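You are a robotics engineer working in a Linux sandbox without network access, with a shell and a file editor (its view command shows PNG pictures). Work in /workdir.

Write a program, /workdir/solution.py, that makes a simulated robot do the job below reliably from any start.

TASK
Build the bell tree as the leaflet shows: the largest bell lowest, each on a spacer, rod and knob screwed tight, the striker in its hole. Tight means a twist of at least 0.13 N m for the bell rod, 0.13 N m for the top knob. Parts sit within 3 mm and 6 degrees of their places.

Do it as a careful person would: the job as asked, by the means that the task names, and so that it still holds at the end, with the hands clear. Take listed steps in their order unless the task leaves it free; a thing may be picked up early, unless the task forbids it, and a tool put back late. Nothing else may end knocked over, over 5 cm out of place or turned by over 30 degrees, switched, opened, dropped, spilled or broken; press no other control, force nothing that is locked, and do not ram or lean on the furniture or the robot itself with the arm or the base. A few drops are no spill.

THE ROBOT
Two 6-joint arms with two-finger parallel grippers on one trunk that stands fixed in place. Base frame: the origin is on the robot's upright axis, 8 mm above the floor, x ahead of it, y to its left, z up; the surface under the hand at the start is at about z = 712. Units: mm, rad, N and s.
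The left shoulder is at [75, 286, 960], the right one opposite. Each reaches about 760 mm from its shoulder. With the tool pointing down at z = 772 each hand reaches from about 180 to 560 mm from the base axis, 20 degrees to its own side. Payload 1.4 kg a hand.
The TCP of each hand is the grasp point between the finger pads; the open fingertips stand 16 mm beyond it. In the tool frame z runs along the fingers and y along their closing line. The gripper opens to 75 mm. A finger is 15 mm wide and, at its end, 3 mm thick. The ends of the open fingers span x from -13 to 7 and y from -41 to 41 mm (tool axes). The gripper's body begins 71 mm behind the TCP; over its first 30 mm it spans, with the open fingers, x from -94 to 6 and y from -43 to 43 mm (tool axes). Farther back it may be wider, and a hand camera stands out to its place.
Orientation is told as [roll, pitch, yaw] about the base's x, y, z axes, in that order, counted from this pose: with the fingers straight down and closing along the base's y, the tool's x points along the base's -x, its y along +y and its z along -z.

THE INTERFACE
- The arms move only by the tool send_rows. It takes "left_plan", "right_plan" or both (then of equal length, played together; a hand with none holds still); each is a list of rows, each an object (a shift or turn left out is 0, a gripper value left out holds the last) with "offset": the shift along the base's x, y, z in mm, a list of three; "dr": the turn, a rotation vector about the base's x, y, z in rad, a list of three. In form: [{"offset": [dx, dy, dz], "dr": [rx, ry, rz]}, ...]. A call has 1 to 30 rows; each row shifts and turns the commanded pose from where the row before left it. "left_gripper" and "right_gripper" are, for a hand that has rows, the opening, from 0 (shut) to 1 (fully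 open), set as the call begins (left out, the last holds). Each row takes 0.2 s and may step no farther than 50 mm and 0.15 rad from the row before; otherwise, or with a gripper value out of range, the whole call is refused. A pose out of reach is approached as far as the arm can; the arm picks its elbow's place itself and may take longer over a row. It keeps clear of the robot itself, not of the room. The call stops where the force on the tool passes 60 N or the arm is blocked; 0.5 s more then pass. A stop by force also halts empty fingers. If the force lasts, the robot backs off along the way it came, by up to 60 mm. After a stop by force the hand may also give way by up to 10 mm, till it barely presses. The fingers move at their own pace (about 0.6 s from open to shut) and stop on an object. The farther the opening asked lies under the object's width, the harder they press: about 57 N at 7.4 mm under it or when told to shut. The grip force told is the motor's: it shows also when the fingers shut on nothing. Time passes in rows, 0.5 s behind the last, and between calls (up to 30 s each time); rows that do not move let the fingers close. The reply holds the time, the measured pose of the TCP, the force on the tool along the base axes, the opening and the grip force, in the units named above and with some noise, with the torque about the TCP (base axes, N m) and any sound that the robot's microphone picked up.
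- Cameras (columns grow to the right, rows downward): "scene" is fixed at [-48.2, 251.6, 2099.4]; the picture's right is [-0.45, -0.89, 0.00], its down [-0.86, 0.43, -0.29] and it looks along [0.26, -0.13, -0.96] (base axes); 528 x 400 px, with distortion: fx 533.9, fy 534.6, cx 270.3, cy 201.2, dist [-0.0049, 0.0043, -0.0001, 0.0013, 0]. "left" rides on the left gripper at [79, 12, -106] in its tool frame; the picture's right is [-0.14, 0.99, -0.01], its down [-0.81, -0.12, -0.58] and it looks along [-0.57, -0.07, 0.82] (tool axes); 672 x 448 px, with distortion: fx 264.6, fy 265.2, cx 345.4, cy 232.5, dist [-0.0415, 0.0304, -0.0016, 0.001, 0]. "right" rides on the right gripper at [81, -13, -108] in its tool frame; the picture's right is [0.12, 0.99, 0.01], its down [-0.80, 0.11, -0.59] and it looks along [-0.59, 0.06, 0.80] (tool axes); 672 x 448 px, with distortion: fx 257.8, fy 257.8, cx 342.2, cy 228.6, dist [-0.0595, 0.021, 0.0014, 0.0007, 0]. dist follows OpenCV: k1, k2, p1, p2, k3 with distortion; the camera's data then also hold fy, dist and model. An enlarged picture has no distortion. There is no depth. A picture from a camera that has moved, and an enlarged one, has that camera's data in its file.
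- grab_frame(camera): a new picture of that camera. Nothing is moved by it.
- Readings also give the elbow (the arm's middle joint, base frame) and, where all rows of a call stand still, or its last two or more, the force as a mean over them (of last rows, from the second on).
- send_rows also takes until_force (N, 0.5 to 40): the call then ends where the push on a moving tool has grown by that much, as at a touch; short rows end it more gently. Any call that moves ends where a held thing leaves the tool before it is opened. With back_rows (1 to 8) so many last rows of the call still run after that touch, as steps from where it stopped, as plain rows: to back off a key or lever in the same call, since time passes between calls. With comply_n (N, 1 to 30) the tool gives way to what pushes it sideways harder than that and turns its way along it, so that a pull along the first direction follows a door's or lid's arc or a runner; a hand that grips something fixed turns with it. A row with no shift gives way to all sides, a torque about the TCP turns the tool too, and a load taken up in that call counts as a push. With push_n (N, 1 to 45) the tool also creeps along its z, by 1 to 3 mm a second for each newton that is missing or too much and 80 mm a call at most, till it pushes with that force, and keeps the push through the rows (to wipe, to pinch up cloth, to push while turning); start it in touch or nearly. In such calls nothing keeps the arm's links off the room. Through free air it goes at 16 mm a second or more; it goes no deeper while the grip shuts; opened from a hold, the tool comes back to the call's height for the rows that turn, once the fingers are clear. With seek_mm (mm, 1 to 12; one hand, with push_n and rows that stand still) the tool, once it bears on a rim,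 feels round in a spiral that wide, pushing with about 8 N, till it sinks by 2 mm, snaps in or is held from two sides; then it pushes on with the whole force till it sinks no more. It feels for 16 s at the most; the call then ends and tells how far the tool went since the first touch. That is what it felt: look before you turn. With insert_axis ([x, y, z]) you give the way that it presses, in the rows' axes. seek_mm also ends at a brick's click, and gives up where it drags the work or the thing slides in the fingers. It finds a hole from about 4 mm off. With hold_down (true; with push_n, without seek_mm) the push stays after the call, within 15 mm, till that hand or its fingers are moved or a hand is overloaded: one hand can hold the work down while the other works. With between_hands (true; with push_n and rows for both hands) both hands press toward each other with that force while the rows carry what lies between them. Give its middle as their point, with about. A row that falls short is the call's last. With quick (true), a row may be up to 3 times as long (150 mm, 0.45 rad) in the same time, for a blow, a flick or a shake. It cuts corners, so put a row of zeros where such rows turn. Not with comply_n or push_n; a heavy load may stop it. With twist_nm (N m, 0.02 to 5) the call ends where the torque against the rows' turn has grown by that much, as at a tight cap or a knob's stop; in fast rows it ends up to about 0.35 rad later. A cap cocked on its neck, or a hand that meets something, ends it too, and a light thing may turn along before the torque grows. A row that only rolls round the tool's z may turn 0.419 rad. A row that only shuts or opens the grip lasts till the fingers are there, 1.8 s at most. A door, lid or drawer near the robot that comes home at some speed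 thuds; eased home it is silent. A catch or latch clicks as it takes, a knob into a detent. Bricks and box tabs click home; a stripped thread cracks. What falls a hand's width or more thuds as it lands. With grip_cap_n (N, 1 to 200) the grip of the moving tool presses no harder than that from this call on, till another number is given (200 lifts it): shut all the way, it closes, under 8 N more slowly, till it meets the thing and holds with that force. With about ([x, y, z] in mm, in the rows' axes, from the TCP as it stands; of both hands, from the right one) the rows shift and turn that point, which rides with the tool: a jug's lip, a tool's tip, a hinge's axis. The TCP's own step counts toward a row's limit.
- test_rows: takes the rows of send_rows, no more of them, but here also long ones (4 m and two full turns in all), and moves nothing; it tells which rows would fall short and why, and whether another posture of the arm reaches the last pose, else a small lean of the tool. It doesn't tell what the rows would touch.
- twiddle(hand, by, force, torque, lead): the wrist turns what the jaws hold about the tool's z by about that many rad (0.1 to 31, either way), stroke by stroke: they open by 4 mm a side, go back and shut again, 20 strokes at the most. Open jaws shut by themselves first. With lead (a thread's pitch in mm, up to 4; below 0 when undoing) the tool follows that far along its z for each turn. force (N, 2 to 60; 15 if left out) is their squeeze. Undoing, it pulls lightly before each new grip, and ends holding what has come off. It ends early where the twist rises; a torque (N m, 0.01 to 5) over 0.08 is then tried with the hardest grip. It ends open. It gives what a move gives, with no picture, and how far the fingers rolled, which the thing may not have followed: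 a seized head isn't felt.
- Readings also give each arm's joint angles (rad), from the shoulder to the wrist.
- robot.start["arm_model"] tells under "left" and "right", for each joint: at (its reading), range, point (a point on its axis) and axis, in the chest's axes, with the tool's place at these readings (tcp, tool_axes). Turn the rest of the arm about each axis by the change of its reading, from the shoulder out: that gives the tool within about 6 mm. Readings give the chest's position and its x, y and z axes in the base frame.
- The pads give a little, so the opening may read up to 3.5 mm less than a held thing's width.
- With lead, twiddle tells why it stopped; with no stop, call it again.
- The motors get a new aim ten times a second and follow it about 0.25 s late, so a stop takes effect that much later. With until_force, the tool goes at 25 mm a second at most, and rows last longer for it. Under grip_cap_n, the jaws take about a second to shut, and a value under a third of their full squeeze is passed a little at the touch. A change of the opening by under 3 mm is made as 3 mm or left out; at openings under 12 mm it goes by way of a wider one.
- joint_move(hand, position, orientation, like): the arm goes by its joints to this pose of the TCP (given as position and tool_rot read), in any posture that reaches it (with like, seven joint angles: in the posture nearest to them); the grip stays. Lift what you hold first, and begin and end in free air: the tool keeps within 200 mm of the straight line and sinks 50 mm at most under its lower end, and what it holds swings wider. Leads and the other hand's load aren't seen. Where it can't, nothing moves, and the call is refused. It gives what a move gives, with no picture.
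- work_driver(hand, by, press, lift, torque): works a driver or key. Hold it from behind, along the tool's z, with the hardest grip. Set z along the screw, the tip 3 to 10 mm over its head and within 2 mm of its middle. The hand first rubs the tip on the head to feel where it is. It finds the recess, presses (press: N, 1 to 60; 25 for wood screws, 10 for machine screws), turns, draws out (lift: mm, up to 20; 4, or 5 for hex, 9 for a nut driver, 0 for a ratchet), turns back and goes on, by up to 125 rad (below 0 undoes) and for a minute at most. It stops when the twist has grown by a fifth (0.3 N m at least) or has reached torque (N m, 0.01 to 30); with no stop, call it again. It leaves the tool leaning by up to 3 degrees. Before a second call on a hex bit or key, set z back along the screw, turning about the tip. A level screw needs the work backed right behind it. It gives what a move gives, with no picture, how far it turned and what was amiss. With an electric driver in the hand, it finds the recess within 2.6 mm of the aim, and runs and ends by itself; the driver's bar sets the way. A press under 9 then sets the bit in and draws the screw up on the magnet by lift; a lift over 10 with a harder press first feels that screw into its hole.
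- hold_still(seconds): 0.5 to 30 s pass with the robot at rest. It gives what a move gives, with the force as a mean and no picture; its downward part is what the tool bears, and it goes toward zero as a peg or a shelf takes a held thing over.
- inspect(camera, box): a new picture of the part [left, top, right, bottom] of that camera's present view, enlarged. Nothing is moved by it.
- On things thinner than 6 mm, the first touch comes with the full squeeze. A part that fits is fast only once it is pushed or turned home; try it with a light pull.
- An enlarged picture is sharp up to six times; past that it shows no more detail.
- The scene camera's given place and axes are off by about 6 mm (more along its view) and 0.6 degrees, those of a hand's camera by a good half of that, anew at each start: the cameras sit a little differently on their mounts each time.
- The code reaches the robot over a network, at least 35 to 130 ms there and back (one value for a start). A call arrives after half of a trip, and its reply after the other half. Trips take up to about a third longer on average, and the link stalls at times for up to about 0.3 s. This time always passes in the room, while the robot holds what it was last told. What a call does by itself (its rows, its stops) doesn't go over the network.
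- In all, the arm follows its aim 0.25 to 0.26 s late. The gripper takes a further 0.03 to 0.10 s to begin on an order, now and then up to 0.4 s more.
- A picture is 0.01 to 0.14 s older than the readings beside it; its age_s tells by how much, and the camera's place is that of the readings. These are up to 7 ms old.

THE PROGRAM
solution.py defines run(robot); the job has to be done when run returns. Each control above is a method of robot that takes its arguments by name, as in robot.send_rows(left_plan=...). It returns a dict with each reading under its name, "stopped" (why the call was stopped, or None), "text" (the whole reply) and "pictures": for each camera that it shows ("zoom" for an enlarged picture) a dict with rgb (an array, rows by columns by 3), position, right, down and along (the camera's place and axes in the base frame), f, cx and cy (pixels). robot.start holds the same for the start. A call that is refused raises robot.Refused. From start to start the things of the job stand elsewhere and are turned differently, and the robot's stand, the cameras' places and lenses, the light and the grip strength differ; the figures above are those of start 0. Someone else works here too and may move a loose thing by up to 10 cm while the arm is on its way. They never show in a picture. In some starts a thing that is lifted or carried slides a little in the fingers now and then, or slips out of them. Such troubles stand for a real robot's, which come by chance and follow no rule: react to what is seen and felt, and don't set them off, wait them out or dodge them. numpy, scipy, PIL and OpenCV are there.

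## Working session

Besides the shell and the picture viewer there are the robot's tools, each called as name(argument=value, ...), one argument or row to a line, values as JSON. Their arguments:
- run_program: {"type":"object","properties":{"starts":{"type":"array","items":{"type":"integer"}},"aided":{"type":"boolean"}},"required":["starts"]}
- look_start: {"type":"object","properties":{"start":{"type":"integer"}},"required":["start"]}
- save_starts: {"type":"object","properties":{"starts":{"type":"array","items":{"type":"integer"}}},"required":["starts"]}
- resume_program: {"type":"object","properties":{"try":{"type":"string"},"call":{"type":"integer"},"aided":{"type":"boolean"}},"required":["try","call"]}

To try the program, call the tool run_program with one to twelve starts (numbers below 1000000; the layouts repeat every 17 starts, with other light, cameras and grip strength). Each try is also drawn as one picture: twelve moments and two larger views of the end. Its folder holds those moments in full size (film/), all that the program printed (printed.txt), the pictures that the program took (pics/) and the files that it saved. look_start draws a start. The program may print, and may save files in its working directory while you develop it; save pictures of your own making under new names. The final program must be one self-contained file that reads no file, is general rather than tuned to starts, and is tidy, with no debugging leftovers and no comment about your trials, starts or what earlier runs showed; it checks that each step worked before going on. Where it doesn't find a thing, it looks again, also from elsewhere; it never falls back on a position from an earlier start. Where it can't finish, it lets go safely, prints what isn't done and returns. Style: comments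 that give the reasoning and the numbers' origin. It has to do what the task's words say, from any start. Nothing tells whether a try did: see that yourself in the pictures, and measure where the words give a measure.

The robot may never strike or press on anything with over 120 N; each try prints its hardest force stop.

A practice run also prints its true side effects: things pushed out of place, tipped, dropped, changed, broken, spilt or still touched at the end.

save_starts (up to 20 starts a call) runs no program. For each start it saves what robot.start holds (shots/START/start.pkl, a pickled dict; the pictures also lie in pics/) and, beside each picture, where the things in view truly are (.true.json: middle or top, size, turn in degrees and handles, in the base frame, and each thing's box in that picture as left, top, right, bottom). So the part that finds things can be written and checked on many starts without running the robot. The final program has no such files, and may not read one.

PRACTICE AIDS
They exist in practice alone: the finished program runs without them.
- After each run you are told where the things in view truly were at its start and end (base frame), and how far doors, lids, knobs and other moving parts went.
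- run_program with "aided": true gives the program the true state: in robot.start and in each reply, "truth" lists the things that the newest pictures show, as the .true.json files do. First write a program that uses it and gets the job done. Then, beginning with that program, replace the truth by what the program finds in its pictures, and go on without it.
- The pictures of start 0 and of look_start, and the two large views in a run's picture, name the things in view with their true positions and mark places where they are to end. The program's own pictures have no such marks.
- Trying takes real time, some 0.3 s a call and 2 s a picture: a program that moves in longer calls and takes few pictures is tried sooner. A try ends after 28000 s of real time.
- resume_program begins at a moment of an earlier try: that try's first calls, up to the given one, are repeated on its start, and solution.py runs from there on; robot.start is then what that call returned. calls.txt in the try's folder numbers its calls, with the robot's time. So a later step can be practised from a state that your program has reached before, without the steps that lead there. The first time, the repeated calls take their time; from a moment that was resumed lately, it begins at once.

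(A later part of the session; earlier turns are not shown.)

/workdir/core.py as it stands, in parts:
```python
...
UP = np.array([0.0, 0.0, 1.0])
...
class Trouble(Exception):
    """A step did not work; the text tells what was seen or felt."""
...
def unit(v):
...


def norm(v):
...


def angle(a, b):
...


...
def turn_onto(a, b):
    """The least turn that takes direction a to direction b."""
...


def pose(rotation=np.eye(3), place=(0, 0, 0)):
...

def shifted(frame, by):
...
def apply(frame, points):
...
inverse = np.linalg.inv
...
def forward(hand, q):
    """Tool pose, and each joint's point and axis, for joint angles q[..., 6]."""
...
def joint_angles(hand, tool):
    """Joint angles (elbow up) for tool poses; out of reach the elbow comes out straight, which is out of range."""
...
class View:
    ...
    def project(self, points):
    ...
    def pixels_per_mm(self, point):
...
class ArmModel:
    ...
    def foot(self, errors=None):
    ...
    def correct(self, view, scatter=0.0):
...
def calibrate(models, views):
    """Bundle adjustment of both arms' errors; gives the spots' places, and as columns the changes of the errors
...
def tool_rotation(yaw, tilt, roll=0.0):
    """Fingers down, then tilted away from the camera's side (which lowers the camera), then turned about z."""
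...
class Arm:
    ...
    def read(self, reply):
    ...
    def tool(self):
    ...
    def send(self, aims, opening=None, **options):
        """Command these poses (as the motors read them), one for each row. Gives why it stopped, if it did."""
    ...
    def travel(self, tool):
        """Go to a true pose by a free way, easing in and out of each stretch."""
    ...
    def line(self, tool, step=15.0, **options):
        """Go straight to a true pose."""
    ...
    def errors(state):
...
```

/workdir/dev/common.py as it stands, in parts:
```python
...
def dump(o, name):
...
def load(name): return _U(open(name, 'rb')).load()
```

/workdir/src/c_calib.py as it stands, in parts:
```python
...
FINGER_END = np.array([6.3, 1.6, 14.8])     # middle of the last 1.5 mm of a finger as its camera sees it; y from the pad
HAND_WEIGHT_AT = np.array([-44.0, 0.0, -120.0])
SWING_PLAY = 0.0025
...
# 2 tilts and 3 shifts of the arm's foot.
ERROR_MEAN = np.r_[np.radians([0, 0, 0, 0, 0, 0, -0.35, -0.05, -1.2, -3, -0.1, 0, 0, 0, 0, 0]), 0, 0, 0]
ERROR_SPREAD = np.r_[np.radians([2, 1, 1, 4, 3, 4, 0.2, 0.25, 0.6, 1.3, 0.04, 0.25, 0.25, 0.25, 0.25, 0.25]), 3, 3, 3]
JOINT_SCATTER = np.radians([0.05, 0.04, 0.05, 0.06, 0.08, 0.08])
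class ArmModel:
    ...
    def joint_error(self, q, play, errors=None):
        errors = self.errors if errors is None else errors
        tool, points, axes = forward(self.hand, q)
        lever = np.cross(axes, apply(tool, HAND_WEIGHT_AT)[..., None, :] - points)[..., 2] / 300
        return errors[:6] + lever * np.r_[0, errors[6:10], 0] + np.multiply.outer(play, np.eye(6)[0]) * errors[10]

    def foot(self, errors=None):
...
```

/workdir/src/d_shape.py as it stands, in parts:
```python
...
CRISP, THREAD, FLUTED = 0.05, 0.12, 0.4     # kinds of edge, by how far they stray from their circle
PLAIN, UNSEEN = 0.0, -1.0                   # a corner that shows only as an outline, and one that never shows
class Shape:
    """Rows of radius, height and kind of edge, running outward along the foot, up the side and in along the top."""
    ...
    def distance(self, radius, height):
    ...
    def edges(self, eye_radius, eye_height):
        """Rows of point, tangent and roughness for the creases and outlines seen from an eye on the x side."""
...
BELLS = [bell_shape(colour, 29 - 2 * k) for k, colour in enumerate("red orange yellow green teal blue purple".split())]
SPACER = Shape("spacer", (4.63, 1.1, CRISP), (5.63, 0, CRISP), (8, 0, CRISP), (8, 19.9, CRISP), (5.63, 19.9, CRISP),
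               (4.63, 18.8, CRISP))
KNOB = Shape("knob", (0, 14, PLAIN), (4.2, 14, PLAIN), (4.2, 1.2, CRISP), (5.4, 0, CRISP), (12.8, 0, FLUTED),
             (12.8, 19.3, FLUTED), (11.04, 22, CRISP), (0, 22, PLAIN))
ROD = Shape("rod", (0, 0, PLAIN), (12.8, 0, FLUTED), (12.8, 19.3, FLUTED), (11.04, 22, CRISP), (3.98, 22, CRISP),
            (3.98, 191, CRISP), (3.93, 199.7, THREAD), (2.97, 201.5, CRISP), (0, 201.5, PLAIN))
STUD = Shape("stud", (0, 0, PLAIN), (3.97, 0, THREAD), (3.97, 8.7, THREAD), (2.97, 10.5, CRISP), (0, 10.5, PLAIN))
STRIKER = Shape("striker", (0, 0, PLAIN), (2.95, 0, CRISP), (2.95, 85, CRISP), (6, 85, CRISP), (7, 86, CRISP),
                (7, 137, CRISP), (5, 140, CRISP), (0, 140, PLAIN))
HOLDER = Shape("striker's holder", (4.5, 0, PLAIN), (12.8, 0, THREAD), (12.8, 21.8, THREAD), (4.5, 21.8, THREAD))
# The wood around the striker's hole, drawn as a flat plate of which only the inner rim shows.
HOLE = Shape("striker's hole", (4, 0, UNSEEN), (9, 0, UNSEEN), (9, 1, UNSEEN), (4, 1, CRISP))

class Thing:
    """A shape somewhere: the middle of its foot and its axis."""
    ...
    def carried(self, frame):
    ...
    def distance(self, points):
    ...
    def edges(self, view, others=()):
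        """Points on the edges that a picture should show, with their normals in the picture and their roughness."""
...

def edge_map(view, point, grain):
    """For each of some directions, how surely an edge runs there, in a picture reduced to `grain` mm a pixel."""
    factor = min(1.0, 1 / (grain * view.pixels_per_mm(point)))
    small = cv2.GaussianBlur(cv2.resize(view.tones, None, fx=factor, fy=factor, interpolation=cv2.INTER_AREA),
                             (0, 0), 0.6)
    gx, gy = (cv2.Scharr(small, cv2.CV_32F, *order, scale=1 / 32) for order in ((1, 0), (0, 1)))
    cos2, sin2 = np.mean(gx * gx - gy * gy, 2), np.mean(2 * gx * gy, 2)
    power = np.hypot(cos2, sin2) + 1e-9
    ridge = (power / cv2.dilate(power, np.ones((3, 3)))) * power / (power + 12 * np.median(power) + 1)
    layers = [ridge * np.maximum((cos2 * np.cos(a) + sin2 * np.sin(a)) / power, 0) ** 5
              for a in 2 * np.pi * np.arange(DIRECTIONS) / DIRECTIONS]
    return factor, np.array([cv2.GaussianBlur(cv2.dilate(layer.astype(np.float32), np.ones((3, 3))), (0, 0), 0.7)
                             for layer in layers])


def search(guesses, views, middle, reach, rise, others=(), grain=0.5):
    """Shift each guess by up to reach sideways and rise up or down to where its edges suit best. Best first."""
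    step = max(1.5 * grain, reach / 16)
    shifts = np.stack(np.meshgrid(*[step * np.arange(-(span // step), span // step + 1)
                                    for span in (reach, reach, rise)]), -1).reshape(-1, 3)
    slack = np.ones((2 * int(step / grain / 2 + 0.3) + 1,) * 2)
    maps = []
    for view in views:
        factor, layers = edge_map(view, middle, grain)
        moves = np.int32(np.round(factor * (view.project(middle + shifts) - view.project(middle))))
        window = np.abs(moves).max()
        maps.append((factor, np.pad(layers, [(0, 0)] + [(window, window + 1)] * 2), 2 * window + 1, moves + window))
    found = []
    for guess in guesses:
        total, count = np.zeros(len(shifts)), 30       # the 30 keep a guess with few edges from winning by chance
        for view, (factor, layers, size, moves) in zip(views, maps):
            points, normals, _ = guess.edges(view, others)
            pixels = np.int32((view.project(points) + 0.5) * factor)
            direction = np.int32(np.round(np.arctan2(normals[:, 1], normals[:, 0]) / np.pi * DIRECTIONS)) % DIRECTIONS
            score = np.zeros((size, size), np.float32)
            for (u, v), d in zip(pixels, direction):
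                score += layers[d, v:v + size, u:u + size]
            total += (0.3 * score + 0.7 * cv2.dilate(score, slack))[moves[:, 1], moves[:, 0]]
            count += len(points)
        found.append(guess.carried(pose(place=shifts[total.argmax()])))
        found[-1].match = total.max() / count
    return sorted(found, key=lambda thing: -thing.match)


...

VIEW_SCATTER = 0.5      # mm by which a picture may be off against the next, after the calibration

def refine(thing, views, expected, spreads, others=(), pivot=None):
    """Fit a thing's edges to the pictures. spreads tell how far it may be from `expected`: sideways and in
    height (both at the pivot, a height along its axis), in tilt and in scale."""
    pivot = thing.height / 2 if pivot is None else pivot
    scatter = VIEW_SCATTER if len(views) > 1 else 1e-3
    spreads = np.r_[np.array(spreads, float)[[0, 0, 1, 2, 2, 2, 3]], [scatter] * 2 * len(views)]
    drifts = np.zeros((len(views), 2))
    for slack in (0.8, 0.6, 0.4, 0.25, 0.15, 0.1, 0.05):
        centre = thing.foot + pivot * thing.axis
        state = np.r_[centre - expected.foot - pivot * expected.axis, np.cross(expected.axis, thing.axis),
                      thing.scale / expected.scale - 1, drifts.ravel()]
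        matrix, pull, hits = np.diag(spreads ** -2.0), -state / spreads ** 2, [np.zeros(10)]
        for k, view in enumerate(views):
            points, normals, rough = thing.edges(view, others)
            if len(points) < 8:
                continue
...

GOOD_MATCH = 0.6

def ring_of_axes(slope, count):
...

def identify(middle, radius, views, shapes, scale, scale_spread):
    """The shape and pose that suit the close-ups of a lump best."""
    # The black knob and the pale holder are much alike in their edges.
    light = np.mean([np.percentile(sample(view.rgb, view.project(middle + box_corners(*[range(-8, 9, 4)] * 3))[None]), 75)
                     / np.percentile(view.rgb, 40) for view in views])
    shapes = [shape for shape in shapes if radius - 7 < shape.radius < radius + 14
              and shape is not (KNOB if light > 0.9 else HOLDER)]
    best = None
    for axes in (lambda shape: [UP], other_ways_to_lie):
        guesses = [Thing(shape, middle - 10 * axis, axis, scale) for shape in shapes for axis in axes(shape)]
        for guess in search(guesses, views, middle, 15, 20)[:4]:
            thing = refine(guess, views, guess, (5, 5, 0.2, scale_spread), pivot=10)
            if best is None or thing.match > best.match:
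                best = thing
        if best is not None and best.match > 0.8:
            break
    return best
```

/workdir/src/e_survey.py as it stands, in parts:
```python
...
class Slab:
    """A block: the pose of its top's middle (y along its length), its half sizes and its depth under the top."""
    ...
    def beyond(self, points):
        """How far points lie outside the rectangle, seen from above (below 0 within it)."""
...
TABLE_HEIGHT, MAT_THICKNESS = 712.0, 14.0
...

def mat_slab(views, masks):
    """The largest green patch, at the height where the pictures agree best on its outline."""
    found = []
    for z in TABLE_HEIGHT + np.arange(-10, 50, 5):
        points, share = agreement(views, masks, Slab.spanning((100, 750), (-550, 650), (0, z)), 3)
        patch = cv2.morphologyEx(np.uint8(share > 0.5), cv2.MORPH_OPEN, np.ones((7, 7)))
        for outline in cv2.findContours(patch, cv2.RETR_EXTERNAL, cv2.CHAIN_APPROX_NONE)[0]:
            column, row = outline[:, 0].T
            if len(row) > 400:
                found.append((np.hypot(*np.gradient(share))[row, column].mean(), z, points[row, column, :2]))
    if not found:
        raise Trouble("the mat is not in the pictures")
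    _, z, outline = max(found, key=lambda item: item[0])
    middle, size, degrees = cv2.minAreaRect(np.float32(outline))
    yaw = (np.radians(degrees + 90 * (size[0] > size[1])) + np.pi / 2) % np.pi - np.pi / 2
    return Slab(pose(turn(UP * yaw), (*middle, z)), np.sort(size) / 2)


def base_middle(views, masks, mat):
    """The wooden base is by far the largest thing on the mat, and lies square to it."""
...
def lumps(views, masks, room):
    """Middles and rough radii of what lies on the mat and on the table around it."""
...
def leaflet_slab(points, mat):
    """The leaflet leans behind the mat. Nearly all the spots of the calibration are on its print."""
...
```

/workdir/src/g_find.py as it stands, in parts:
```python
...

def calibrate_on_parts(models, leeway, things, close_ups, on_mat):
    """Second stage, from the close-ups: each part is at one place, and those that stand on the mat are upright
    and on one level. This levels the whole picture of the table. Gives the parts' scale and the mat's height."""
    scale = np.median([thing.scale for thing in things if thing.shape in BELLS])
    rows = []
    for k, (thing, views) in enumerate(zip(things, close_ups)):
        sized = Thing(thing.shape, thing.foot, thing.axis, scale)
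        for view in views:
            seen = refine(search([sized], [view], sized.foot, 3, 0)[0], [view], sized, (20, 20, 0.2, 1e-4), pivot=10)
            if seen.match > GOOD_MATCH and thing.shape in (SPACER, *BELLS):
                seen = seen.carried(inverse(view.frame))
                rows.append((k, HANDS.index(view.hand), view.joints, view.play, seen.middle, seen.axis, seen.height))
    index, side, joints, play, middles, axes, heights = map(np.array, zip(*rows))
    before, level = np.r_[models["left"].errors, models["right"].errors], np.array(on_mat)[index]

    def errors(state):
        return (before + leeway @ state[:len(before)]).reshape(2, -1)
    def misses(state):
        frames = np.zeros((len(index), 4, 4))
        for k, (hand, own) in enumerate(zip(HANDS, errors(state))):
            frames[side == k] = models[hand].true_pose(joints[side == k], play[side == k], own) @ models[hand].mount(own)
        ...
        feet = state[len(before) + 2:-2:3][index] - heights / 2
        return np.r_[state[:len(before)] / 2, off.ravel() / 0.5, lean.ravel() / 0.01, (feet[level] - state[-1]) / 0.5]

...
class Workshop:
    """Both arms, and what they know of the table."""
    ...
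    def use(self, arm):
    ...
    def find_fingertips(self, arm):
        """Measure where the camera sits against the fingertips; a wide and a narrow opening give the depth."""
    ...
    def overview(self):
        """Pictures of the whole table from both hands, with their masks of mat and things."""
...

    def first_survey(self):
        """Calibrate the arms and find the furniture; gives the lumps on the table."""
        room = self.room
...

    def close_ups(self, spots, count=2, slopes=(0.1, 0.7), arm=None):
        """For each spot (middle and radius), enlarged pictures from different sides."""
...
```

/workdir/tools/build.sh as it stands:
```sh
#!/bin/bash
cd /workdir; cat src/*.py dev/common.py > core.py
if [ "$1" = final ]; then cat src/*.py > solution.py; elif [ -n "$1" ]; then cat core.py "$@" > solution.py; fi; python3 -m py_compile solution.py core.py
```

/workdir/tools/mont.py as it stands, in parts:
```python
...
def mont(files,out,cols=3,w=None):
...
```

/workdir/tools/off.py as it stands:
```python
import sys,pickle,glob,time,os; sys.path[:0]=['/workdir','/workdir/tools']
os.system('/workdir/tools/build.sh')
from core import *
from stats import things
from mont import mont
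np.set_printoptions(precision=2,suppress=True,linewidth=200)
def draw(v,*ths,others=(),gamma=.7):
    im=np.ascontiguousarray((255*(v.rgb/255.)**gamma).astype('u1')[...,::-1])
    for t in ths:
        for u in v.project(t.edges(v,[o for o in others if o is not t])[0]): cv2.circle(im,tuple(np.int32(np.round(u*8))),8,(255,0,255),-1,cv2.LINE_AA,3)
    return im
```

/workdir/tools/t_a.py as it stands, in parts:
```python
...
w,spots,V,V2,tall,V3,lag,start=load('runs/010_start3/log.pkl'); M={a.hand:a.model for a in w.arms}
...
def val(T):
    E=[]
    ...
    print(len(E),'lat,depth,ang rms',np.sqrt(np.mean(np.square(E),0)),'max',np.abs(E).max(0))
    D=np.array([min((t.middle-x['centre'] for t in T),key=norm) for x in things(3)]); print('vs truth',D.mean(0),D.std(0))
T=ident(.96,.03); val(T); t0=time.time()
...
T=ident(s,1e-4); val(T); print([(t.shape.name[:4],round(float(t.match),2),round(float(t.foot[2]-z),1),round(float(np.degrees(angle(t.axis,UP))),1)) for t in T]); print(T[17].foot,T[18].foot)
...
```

```bash
cd /workdir && python3 - <<'E'
p='/workdir/src/d_shape.py'; s=open(p).read()
a=s.index('SPACER = '); b=s.index('KNOB = ')
s=s[:a]+'''SPACER = Shape("spacer", (4.52, 1.03, CRISP), (5.5, 0, CRISP), (7.8, 0, CRISP), (7.8, 19.35, CRISP), (5.5, 19.35, CRISP),
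               (4.52, 18.32, CRISP))
'''+s[b:]
open(p,'w').write(s)
p='/workdir/src/c_calib.py'; s=open(p).read()
s=s.replace('''        return errors[:6] + lever * np.r_[0, errors[6:10], 0] + np.multiply.outer(play, np.eye(6)[0]) * errors[10]
''','''        slack = np.multiply.outer(play, np.eye(6)[0]) + np.tanh(lever / 0.02) * [0, 0, 0, 1, 1, 1]
        return errors[:6] + lever * np.r_[0, errors[6:10], errors[9]] + slack * errors[10]
''').replace("[-44.0, 0.0, -120.0]","[-38.0, 0.0, -120.0]").replace("-1.2, -3, -0.1,","-1.0, -1.8, -0.12,").replace("0.6, 1.3, 0.04","0.6, 1.5, 0.04")
open(p,'w').write(s)
E
python3 tools/t_a.py
```

```text
32 454
23 lat,depth,ang rms [0.96 2.92 0.95] max [1.8  8.16 1.88]
vs truth [-5.55  7.25 -9.99] [ 4.55  2.56 15.07]
0.9968853027387469 743.5721885639822 2.5246222019195557
24 lat,depth,ang rms [1.17 1.57 1.34] max [2.71 3.66 4.1 ]
vs truth [-0.21  6.99 -0.98] [ 4.44  2.32 14.84]
[('oran', 0.92, 0.4, 0.1), ('red ', 0.42, -7.1, 21.9), ('gree', 0.89, -0.5, 0.3), ('yell', 0.92, -4.6, 20.4), ('teal', 0.94, 0.2, 0.4), ('blue', 0.89, 0.3, 0.3), ('purp', 0.87, -5.0, 25.4), ('rod', 0.9, -0.5, 0.3), ('stri', 0.81, -2.6, 1.0), ('knob', 0.82, -0.8, 0.4), ('spac', 0.81, -0.3, 1.5), ('spac', 0.84, 1.5, 0.7), ('spac', 0.88, 0.1, 1.1), ('spac', 0.8, 1.1, 0.3), ('spac', 0.79, 0.3, 1.5), ('spac', 0.88, -0.1, 1.2), ('spac', 0.56, -5.6, 88.4), ('stud', 0.92, 24.5, 0.5), ('stri', 0.75, 20.7, 6.8)]
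[441.29  12.74 768.11] [439.44 -61.57 764.29]
[ 0.41  0.32  0.91  0.67 -1.85 -1.14 -0.38  0.07 -0.72 -1.48 -0.12  0.04 -0.12  0.28 -0.12 -1.61] [0.08 0.95 0.2 ]
[ 0.93  0.3   0.   -0.68 -0.08  2.29 -0.29  0.33 -1.05 -0.9  -0.1   0.03 -0.24  0.15 -0.04 -1.15] [-0.08 -0.89 -0.67]
```

```bash
cd /workdir && sed -i 's/0.04, 0.25, 0.25, 0.25, 0.25, 0.25\])/0.04, 0.25, 0.25, 0.25, 1.2, 1.2])/' src/c_calib.py && sed -i "s/for x in things(3)\])/for x in things(3) if x['size'][2]<30])/" tools/t_a.py && cat >> tools/t_a.py <<'E'
mont([draw(v,T[k]) for k in (1,16,18) for v in V[k]],'my/m.png',3,500)
E
python3 tools/t_a.py
```

```text
32 454
24 lat,depth,ang rms [0.99 1.98 0.76] max [1.78 5.04 1.8 ]
vs truth [-6.28  6.87 -5.97] [4.47 2.46 2.92]
0.9969649289724548 743.7219736939554 2.6046042442321777
23 lat,depth,ang rms [1.19 1.66 1.12] max [2.8  3.71 3.35]
vs truth [-0.8   6.74  3.04] [4.34 2.4  1.56]
[('oran', 0.93, 0.5, 0.1), ('red ', 0.37, -7.1, 22.0), ('gree', 0.89, -0.6, 0.4), ('yell', 0.92, -4.6, 20.5), ('teal', 0.94, 0.3, 0.4), ('blue', 0.89, 0.3, 0.3), ('purp', 0.87, -4.9, 25.4), ('rod', 0.9, -0.5, 0.4), ('stri', 0.81, -2.6, 1.0), ('knob', 0.81, -0.7, 0.4), ('spac', 0.81, -0.3, 1.5), ('spac', 0.83, 1.6, 0.7), ('spac', 0.88, 0.1, 1.0), ('spac', 0.8, 1.1, 0.2), ('spac', 0.79, 0.3, 1.5), ('spac', 0.88, -0.0, 1.1), ('spac', 0.56, -5.5, 88.4), ('stud', 0.92, 24.7, 0.5), ('stri', 0.76, 20.7, 6.8)]
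[441.32  12.75 768.38] [439.64 -61.55 764.38]
[ 0.41  0.33  0.93  0.67 -1.85 -1.14 -0.39  0.08 -0.75 -1.58 -0.12  0.04 -0.12  0.28 -0.13 -1.64] [0.13 1.   0.4 ]
[ 0.94  0.38 -0.06 -0.7  -0.08  2.29 -0.29  0.26 -1.   -1.16 -0.1   0.03 -0.23  0.16 -0.02 -1.26] [-0.13 -0.95 -0.68]
```

View /workdir/my/m.png

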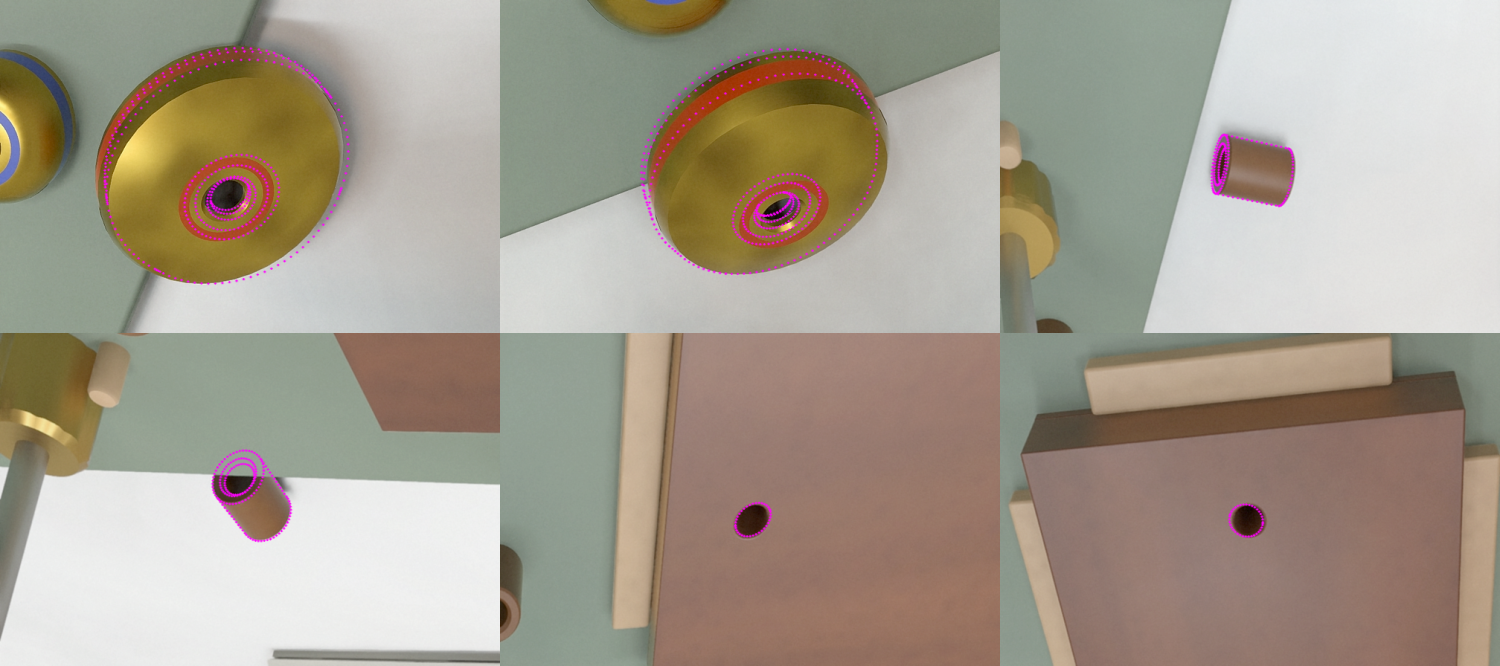

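```bash
cd /workdir && python3 - <<'E'
p='/workdir/src/d_shape.py'; s=open(p).read()
s=s.replace('''def edge_map(view, point, grain):
    """For each of some directions, how surely an edge runs there, in a picture reduced to `grain` mm a pixel."""
    factor = min(1.0, 1 / (grain * view.pixels_per_mm(point)))
''','''@functools.lru_cache(6)
def edge_map(view, factor):
    """For each of some directions, how surely an edge runs there, in a picture reduced by this factor."""
''')
s=s.replace('''        factor, layers = edge_map(view, middle, grain)
''','''        factor = np.clip(np.round(56 / (grain * view.pixels_per_mm(middle))), 4, 56) / 56
        layers = edge_map(view, factor)
''')
s=s.replace('''    drifts = np.zeros((len(views), 2))
''','''    drifts, centre = np.zeros((len(views), 2)), thing.foot + pivot * thing.axis
    for k, view in enumerate(views if len(views) > 1 else ()):
        alone = centre + search([thing], [view], centre, 3, 0, others)[0].foot - thing.foot
        drifts[k] = (view.project(alone) - view.project(centre)) / view.pixels_per_mm(centre)
''')
s=s.replace("VIEW_SCATTER = 0.5 ","VIEW_SCATTER = 0.7 ")
s=s.replace("def identify(middle, radius, views, shapes, scale, scale_spread):","def identify(middle, radius, views, shapes, scale, scale_spread, others=()):").replace("middle, 15, 20)[:4]","middle, 15, 20, others)[:4]").replace("scale_spread), pivot=10)","scale_spread), others, pivot=10)")
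open(p,'w').write(s)
p='/workdir/src/g_find.py'; s=open(p).read()
s=s.replace("sized.foot, 3, 0)","sized.foot, 5, 0)").replace("state[:len(before)] / 2,","state[:len(before)] / 4,")
open(p,'w').write(s)
E
python3 tools/t_a.py
```

```text
32 454Traceback (most recent call last):
  File "/workdir/tools/t_a.py", line 20, in <module>
    T=ident(.96,.03); val(T); t0=time.time()
  File "/workdir/tools/t_a.py", line 11, in ident
    return [identify(m,r if k<17 else 5,v,[STUD] if k==17 else [HOLE] if k==18 else BELLS+[SPACER,KNOB,ROD,HOLDER],s,sp) for k,((m,r),v) in enumerate(zip(spots,V))]
            ~~~~~~~~^^^^^^^^^^^^^^^^^^^^^^^^^^^^^^^^^^^^^^^^^^^^^^^^^^^^^^^^^^^^^^^^^^^^^^^^^^^^^^^^^^^^^^^^^^^^^^^^^^^^
  File "/workdir/core.py", line 716, in identify
    for guess in search(guesses, views, middle, 15, 20, others)[:4]:
                 ~~~~~~^^^^^^^^^^^^^^^^^^^^^^^^^^^^^^^^^^^^^^^^
  File "/workdir/core.py", line 609, in search
    maps.append((factor, np.pad(layers, [(0, 0)] + [(window, window + 1)] * 2), 2 * window + 1, moves + window))
                         ~~~~~~^^^^^^^^^^^^^^^^^^^^^^^^^^^^^^^^^^^^^^^^^^^^^^^
    array = np.asarray(array)
ValueError: setting an array element with a sequence. The requested array has an inhomogeneous shape after 1 dimensions. The detected shape was (2,) + inhomogeneous part.
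```

```bash
cd /workdir && python3 - <<'E'
p='/workdir/src/d_shape.py'; s=open(p).read()
s=s.replace('''    return factor, np.array([cv2.GaussianBlur(cv2.dilate(layer.astype(np.float32), np.ones((3, 3))), (0, 0), 0.7)
                             for layer in layers])''','''    return np.array([cv2.GaussianBlur(cv2.dilate(np.float32(layer), np.ones((3, 3))), (0, 0), 0.7) for layer in layers])''')
open(p,'w').write(s)
E
python3 tools/t_a.py
```

```text
32 454
22 lat,depth,ang rms [1.09 1.4  0.56] max [1.77 4.07 1.7 ]
vs truth [-6.3   6.84 -5.82] [4.43 2.46 2.9 ]
0.9944104376288825 744.784108302264 2.513723850250244
24 lat,depth,ang rms [1.13 1.29 0.54] max [2.54 3.53 1.5 ]
vs truth [-0.83  6.87  4.47] [4.66 2.34 1.  ]
[('oran', 0.93, 0.6, 0.1), ('red ', 0.92, -2.5, 24.7), ('gree', 0.89, -0.3, 0.4), ('yell', 0.92, -4.6, 20.4), ('teal', 0.94, 0.4, 0.5), ('blue', 0.89, 0.3, 0.3), ('purp', 0.87, -4.8, 25.4), ('rod', 0.9, -0.2, 0.4), ('stri', 0.81, -3.1, 1.0), ('knob', 0.81, -0.7, 0.4), ('spac', 0.81, -0.6, 1.1), ('spac', 0.84, 1.6, 0.6), ('spac', 0.88, -0.2, 0.8), ('spac', 0.81, 0.9, 0.3), ('spac', 0.79, 0.5, 1.1), ('spac', 0.88, 0.2, 1.0), ('spac', 0.56, -4.9, 88.2), ('stud', 0.92, 24.6, 0.6), ('stri', 0.77, 19.5, 6.0)]
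[441.31  13.36 769.35] [440.59 -61.41 764.32]
[ 0.4   0.38  1.05  0.61 -1.85 -1.19 -0.46  0.19 -0.47 -0.84 -0.14  0.04 -0.17  0.34 -0.1  -1.74] [0.03 1.27 1.23]
[ 0.88  0.49  0.1  -0.57 -0.11  2.23 -0.26  0.55 -0.83  0.15 -0.13 -0.04 -0.34  0.12  0.15 -1.41] [ 0.03 -1.02 -1.67]
```

```bash
cd /workdir && python3 - <<'E'
p='/workdir/src/g_find.py'; s=open(p).read()
a=s.index('    def first_survey'); b=s.index('    def close_ups')
s=s[:a]+'''    def place_furniture(self, views, mat_masks, thing_masks, points, heights):
        room = self.room
        room.mat = mat_slab(views, mat_masks, heights)
        room.leaflet = leaflet_slab(points, room.mat)
        # The table begins some 60 mm before the mat; walls stand 220 mm or more beyond its ends.
        room.table = Slab(room.mat.frame @ pose(place=(150, 0, -MAT_THICKNESS)), room.mat.half + [205, 200])
        room.walls = [Slab(room.mat.frame @ pose(place=(0, side * (room.mat.half[1] + 390), 1000)), (900, 200), 1500)
                      for side in (-1, 1)]
        room.battens = Slab(pose(room.mat.frame[:3, :3], base_middle(views, thing_masks, room.mat)), self.scale * BATTENS)

    def first_survey(self):
        """Calibrate the arms, and find the furniture and the parts."""
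        room = self.room
        for arm in self.arms:
            x, y, z = arm.tool[:3, 3]
            arm.line(pose(tool_rotation(0, 0.3), (min(x, 350), y, max(z, 1010))), step=30)
        for arm in sorted(self.arms, key=lambda arm: -arm.side * arm.tool[1, 3]):
            self.find_fingertips(arm)
        views, *masks = self.overview()
        points, leeway = calibrate(self.models, views)
        self.place_furniture(views, *masks, points, TABLE_HEIGHT + np.arange(-15, 50, 5))
        spots = self.mark_unknown(lumps(views, masks[1], room))
        close_ups = self.close_ups(spots)
        things = [identify(*spot, seen, LOOSE_SHAPES, self.scale, 0.03) for spot, seen in zip(spots, close_ups)]
        sure = [k for k, thing in enumerate(things) if thing is not None]
        on_mat = [things[k].axis[2] > 0.996 and room.mat.beyond(things[k].foot) < -5 for k in sure]
        if sum(on_mat) < 4 or not any(things[k].shape in BELLS for k in sure):
            raise Trouble("too few parts are recognised on the mat")
        before = np.array([view.frame for view in views])
        self.scale, height = calibrate_on_parts(self.models, leeway, [things[k] for k in sure],
                                                [close_ups[k] for k in sure], on_mat)
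        for view in itertools.chain(views, *close_ups):
            self.models[view.hand].correct(view)
        change = np.mean([view.frame for view in views] @ inverse(before), axis=0)
        self.place_furniture(views, *masks, apply(change, points), [height])
        self.take_stock([(apply(change, middle), radius) for middle, radius in spots], close_ups)
        self.find_base()

    def mark_unknown(self, spots):
        """Any small lump may be the foot of the rod, 200 mm tall, till it has been looked at."""
        self.room.unknown = [Slab(pose(place=middle + 205 * UP), (20, 20), 300) for middle, radius in spots if radius < 19]
        return spots

    def take_stock(self, spots, close_ups):
        """Name the lumps. What is no part of the set stays an obstacle."""
        room, unknown = self.room, []
        for (middle, radius), views in zip(spots, close_ups):
            thing = identify(middle, radius, views, LOOSE_SHAPES, self.scale, 1e-4, self.hiders())
            if thing is None:
                unknown.append(Slab(pose(place=middle + 10 * UP), (radius, radius)))
            elif all(norm(thing.middle - other.middle) > 10 for other in room.things):
                room.things.append(thing)
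                if thing.shape is HOLDER:
                    room.things.append(Thing(STRIKER, [*thing.foot[:2], room.mat.top], UP, self.scale))
        room.unknown = [slab for slab in unknown if all(slab.distance(thing.middle) > thing.radius for thing in room.things)]

    def find_base(self):
        """The stud sits 10 mm left of the base's middle, the striker's hole 65 mm right of it."""
        room = self.room
        top = np.r_[room.battens.frame[:2, 3], room.mat.top + self.scale * BASE_HEIGHT]
        room.base = Slab(pose(room.mat.frame[:3, :3], top), self.scale * BASE_HALF + 2)
        self.stud, self.hole = (Thing(shape, apply(room.base.frame, self.scale * np.array(place)), UP, self.scale)
                                for shape, place in ((STUD, (0, 10, 0)), (HOLE, (0, -65, -1))))
        for thing in (self.stud, self.hole):
            if not any(self.locate(thing, self.close_ups([(thing.middle, 10)])[0], 14, 5, 0.002) for _ in range(3)):
                raise Trouble(f"the {thing.shape.name} is not to be seen on the base")
        room.things.append(self.stud)

    def hiders(self, thing=None):
        """What may hide a thing's edges. The mat is taken a little low, so as not to hide what stands on it."""
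        found = [Slab(shifted(slab.frame, -4 * UP), slab.half) for slab in (self.room.mat, self.room.base) if slab]
        if thing is not None:
            found += [other for other in self.room.things if other is not thing and other.distance(thing.middle) < 150]
            found += [arm.load.carried(arm.tool) for arm in self.arms if arm.load is not None]
        return found

    def locate(self, thing, views, reach, rise, lean=0.05, pivot=None):
        """Correct a known thing's pose from pictures; tells whether it is there. It may be off by up to reach
        sideways and rise in height, and by about `lean` in its direction."""
        pivot, others = thing.height / 2 if pivot is None else pivot, self.hiders(thing)
        found = best_fit(thing, views, reach, rise, lean, pivot, others)
        if found.match > GOOD_MATCH:
            thing.foot, thing.axis = found.foot, found.axis
        thing.match = found.match
        return found.match > GOOD_MATCH

'''+s[b:]
s=s.replace('''

def calibrate_on_parts''','''LOOSE_SHAPES = BELLS + [SPACER, KNOB, ROD, HOLDER]
BASE_HALF, BASE_HEIGHT = np.array([50.0, 85.0]), 24.0
BATTENS = BASE_HALF + 11        # the base is wedged between four low battens


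def calibrate_on_parts''',1)
open(p,'w').write(s)
p='/workdir/src/e_survey.py'; s=open(p).read()
s=s.replace("def mat_slab(views, masks):","def mat_slab(views, masks, heights):").replace("for z in TABLE_HEIGHT + np.arange(-10, 50, 5):","for z in heights:")
open(p,'w').write(s)
p='/workdir/src/d_shape.py'; s=open(p).read()
s=s.replace('''        if best is not None and best.match > 0.8:
            break
    return best
''','''        if best is not None and best.match > 0.75:
            break
    return best if best is not None and best.match > GOOD_MATCH else None


def best_fit(thing, views, reach, rise, lean, pivot, others=()):
    """Search around a thing's expected pose, then refine the most promising finds."""
    centre = thing.foot + pivot * thing.axis
    # Directions are tried in steps that move its ends by about a millimetre.
    step = max(1.2 / max(pivot, thing.height - pivot, thing.radius), lean / 2.5)
    axes = [UP] + [axis for k in range(1, int(1.5 * lean / step) + 1) for axis in ring_of_axes(k * step, 6 * k)]
    axes = np.array(axes) @ turn_onto(UP, thing.axis).T
    sight = unit(centre - views[0].place)
    depths = [0] if len(views) > 1 or rise < 3 else [-rise, 0, rise]     # one picture tells the depth only by size
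    guesses = [Thing(thing.shape, centre + depth * sight - pivot * axis, axis, thing.scale) for axis in axes for depth in depths]
    found = search(guesses, views, centre, reach, rise, others)[:2]
    return max((refine(guess, views, thing, (reach, rise, lean, 1e-4), others, pivot) for guess in found),
               key=lambda fit: fit.match)
''').replace("GOOD_MATCH = 0.6","GOOD_MATCH = 0.55")
s=s.replace('''    """The shape and pose that suit the close-ups of a lump best."""
''','''    """The shape and pose that suit the close-ups of a lump best, if any does."""
    if not views:
        return None
''').replace("(4, 0, UNSEEN)","(3.9, 0, UNSEEN)").replace("(4, 1, CRISP)","(3.9, 1, CRISP)")
open(p,'w').write(s)
E
cat >> dev/common.py <<'E'
class Counting:
    """counts calls so that a state dump can be matched with a resume point"""
    def __init__(s, robot, n=0): s.r, s.n, s.start, s.Refused, s.t0 = robot, n, robot.start, robot.Refused, time.time()
    def __getattr__(s, name):
        def f(**k):
            s.n += 1; r = getattr(s.r, name)(**k)
            x = [l for l in r['text'].split('\n') if not l.startswith(('left_', 'right_', 'chest', 'time_s', 'truth', 'hardest', 'stops so'))]
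            if x and name not in ('inspect', 'grab_frame'): print('   #%d' % s.n, ' | '.join(x)[:260])
            if 'truth' in r: s.truth = r['truth']
            return r
        return f
def keep(w):
    n = w.arms[0].robot.n; dump(w, 'st%d.pkl' % n); print('== state', n, 't %.0f' % (time.time() - w.arms[0].robot.t0))
def restore(robot, run, n):
    w = load('/workdir/runs/%s/st%d.pkl' % (run, n)); robot = Counting(robot, n)
    for a in w.arms: a.robot = robot
    return w, robot
def show(t, z=0): return '%s %.2f %s %.1f' % (t.shape.name[:6], t.match, (t.foot - UP * z).round(1).tolist(), np.degrees(angle(t.axis, UP)))
E
cat > dev/e1.py <<'E'
def run(robot):
    robot=Counting(robot); w=Workshop(robot); w.first_survey(); keep(w)
    print(w.scale,w.room.mat.top,len(w.room.unknown),'; '.join(show(t,w.room.mat.top) for t in w.room.things+[w.hole]))
    a=w.use(w.arms[1]); a.travel(pose(tool_rotation(.4,.4),(430,-80,980)))
    q0=joint_angles(a.hand,a.aim)
    for d in (10,20,22,24,20,16,12,8,4,0,-4,-20,-20):
        aim=q0+1e-3*d; a.send([forward(a.hand,aim)[0]]*2); print(d,(1e3*(a.joints-q0)).round(1),a.force)
E
tools/build.sh dev/e1.py
```

```text
(no output)
```

run_program(
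  starts=[13],
  aided=true,
)

```text
start 13: the program ran to its end; ended at 372 s after 169 calls; force stops 0; side effects: none; picture: runs/016_start13/film.png
truly, at the start (base frame, mm): red banded bell middle [448.0, 248.0, 747.0], turned -92.0 degrees; wooden spacer middle [266.0, -353.0, 748.0], turned -98.0 degrees; orange banded bell middle [271.0, -32.0, 747.0], turned 124.0 degrees; wooden spacer middle [304.0, -185.0, 748.0], turned -86.0 degrees; yellow banded bell middle [528.0, 398.0, 741.0], turned -16.0 degrees; wooden spacer middle [336.0, -134.0, 748.0], turned 132.0 degrees; green banded bell middle [414.0, 400.0, 742.0], turned -154.0 degrees; wooden spacer middle [301.0, -104.0, 748.0], turned -93.0 degrees; teal banded bell middle [593.0, -56.0, 740.0], turned -161.0 degrees; wooden spacer middle [539.0, -247.0, 748.0], turned -145.0 degrees; blue banded bell middle [386.0, 73.0, 747.0], turned -127.0 degrees; wooden spacer middle [488.0, -257.0, 748.0], turned 67.0 degrees; purple banded bell middle [631.0, 275.0, 734.0], turned -132.0 degrees; bell striker middle [517.0, -329.0, 806.0], turned -92.0 degrees; bell rod middle [496.0, -217.0, 836.0], turned 78.0 degrees; top knob middle [312.0, 64.0, 749.0], turned 105.0 degrees
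truly, at the end (base frame, mm): wooden spacer middle [458.0, -358.0, 748.0], turned -11.0 degrees; red banded bell middle [448.0, 248.0, 747.0], turned -92.0 degrees; wooden spacer middle [266.0, -353.0, 748.0], turned -98.0 degrees; orange banded bell middle [271.0, -32.0, 747.0], turned 124.0 degrees; wooden spacer middle [304.0, -185.0, 748.0], turned -86.0 degrees; yellow banded bell middle [528.0, 398.0, 741.0], turned -16.0 degrees; wooden spacer middle [336.0, -134.0, 748.0], turned 132.0 degrees; green banded bell middle [414.0, 400.0, 742.0], turned -154.0 degrees; wooden spacer middle [301.0, -104.0, 748.0], turned -93.0 degrees; teal banded bell middle [593.0, -56.0, 740.0], turned -161.0 degrees; wooden spacer middle [539.0, -247.0, 748.0], turned -145.0 degrees; blue banded bell middle [386.0, 73.0, 747.0], turned -127.0 degrees; wooden spacer middle [488.0, -257.0, 748.0], turned 67.0 degrees; purple banded bell middle [631.0, 275.0, 734.0], turned -132.0 degrees; bell striker middle [517.0, -329.0, 806.0], turned -92.0 degrees; bell rod middle [496.0, -217.0, 836.0], turned 78.0 degrees
 state 155 t 282
0.96905222827434 740.6092996150854 0 red be 0.92 [455.4, 254.4, 0.5] 0.5; orange 0.84 [282.4, -28.2, -0.5] 0.4; yellow 0.92 [532.4, 403.2, -4.2] 20.5; green  0.88 [418.5, 402.2, -4.5] 23.1; blue b 0.94 [395.3, 78.4, 0.0] 0.4; teal b 0.82 [602.7, -47.9, -4.1] 21.0; purple 0.89 [637.8, 284.9, -11.5] 0.4; rod 0.90 [511.7, -211.5, 0.6] 0.6; strike 0.76 [535.7, -321.7, -2.9] 0.8; strike 0.00 [535.7, -321.7, 0.0] 0.0; knob 0.81 [321.5, 67.5, -1.7] 0.3; spacer 0.85 [504.9, -250.6, 1.0] 0.5; spacer 0.86 [554.7, -240.6, 1.0] 2.1; spacer 0.81 [282.4, -349.4, 0.5] 0.5; spacer 0.86 [313.7, -101.2, 1.0] 0.9; spacer 0.84 [317.9, -181.5, 0.5] 0.3; spacer 0.84 [349.3,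 -129.7, 1.0] 0.3; spacer 0.88 [476.7, -352.0, 0.0] 0.6; stud 0.86 [479.3, -27.0, 25.8] 0.0; strike 0.69 [478.2, -99.6, 23.6] 0.0
   #156 right joints allow a turn about the tool's z of: [1.92, -2.269]
   #157 right joints allow a turn about the tool's z of: [1.92, -2.269]
10 [ 6.8  9.6  8.5  6.9 13.   8.4] [-0.4 -0.3  0.4]
   #158 right joints allow a turn about the tool's z of: [1.745, -2.269]
20 [18.1 18.4 17.4 20.  22.1 15.6] [-0.1 -1.3 -0.3]
   #159 right joints allow a turn about the tool's z of: [1.745, -2.269]
22 [18.8 18.7 18.2 22.6 20.2 15.5] [ 0.1 -1.1  0.2]
   #160 right joints allow a turn about the tool's z of: [1.745, -2.269]
24 [20.4 19.4 27.2 21.3 20.8 17.6] [-0.7 -1.7 -0.5]
   #161 right joints allow a turn about the tool's z of: [1.745, -2.269]
20 [19.1 24.1 12.5 26.2 21.1 17.9] [-0.1  0.5  0.8]
   #162 right joints allow a turn about the tool's z of: [1.92, -2.269]
16 [17.1 21.3 17.2 16.7 19.5 16.5] [ 0.   0.6 -0.2]
   #163 right joints allow a turn about the tool's z of: [1.92, -2.269]
12 [13.7 19.1  6.2 20.4 18.7 16.5] [-0.6  0.5 -1.3]
   #164 right joints allow a turn about the tool's z of: [1.92, -2.269]
8 [10.4 15.9  6.9 11.4 13.6  7.7] [0.4 0.5 0. ]
   #165 right joints allow a turn about the tool's z of: [1.92, -2.269]
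4 [ 2.7 13.3  2.3 11.5  4.5  2.8] [-0.1 -0.5 -0.1]
   #166 right joints allow a turn about the tool's z of: [1.92, -2.269]
0 [ 0.2  0.4  8.6 -4.   1.8  0.8] [-0.4  0.2  0.3]
   #167 right joints allow a turn about the tool's z of: [1.92, -2.269]
-4 [-2.4 -0.3 -2.3  0.1  0.1 -0.4] [-0.1  0.7 -0.2]
   #168 right joints allow a turn about the tool's z of: [1.92, -2.269]
-20 [-15.8 -13.6 -21.7 -16.6 -13.9 -18.3] [3.7 1.7 1.3]
   #169 right joints allow a turn about the tool's z of: [1.92, -2.269]
-20 [-16.1 -13.5 -21.1 -17.4 -14.  -18.7] [ 0.9  0.9 -0.2]
```

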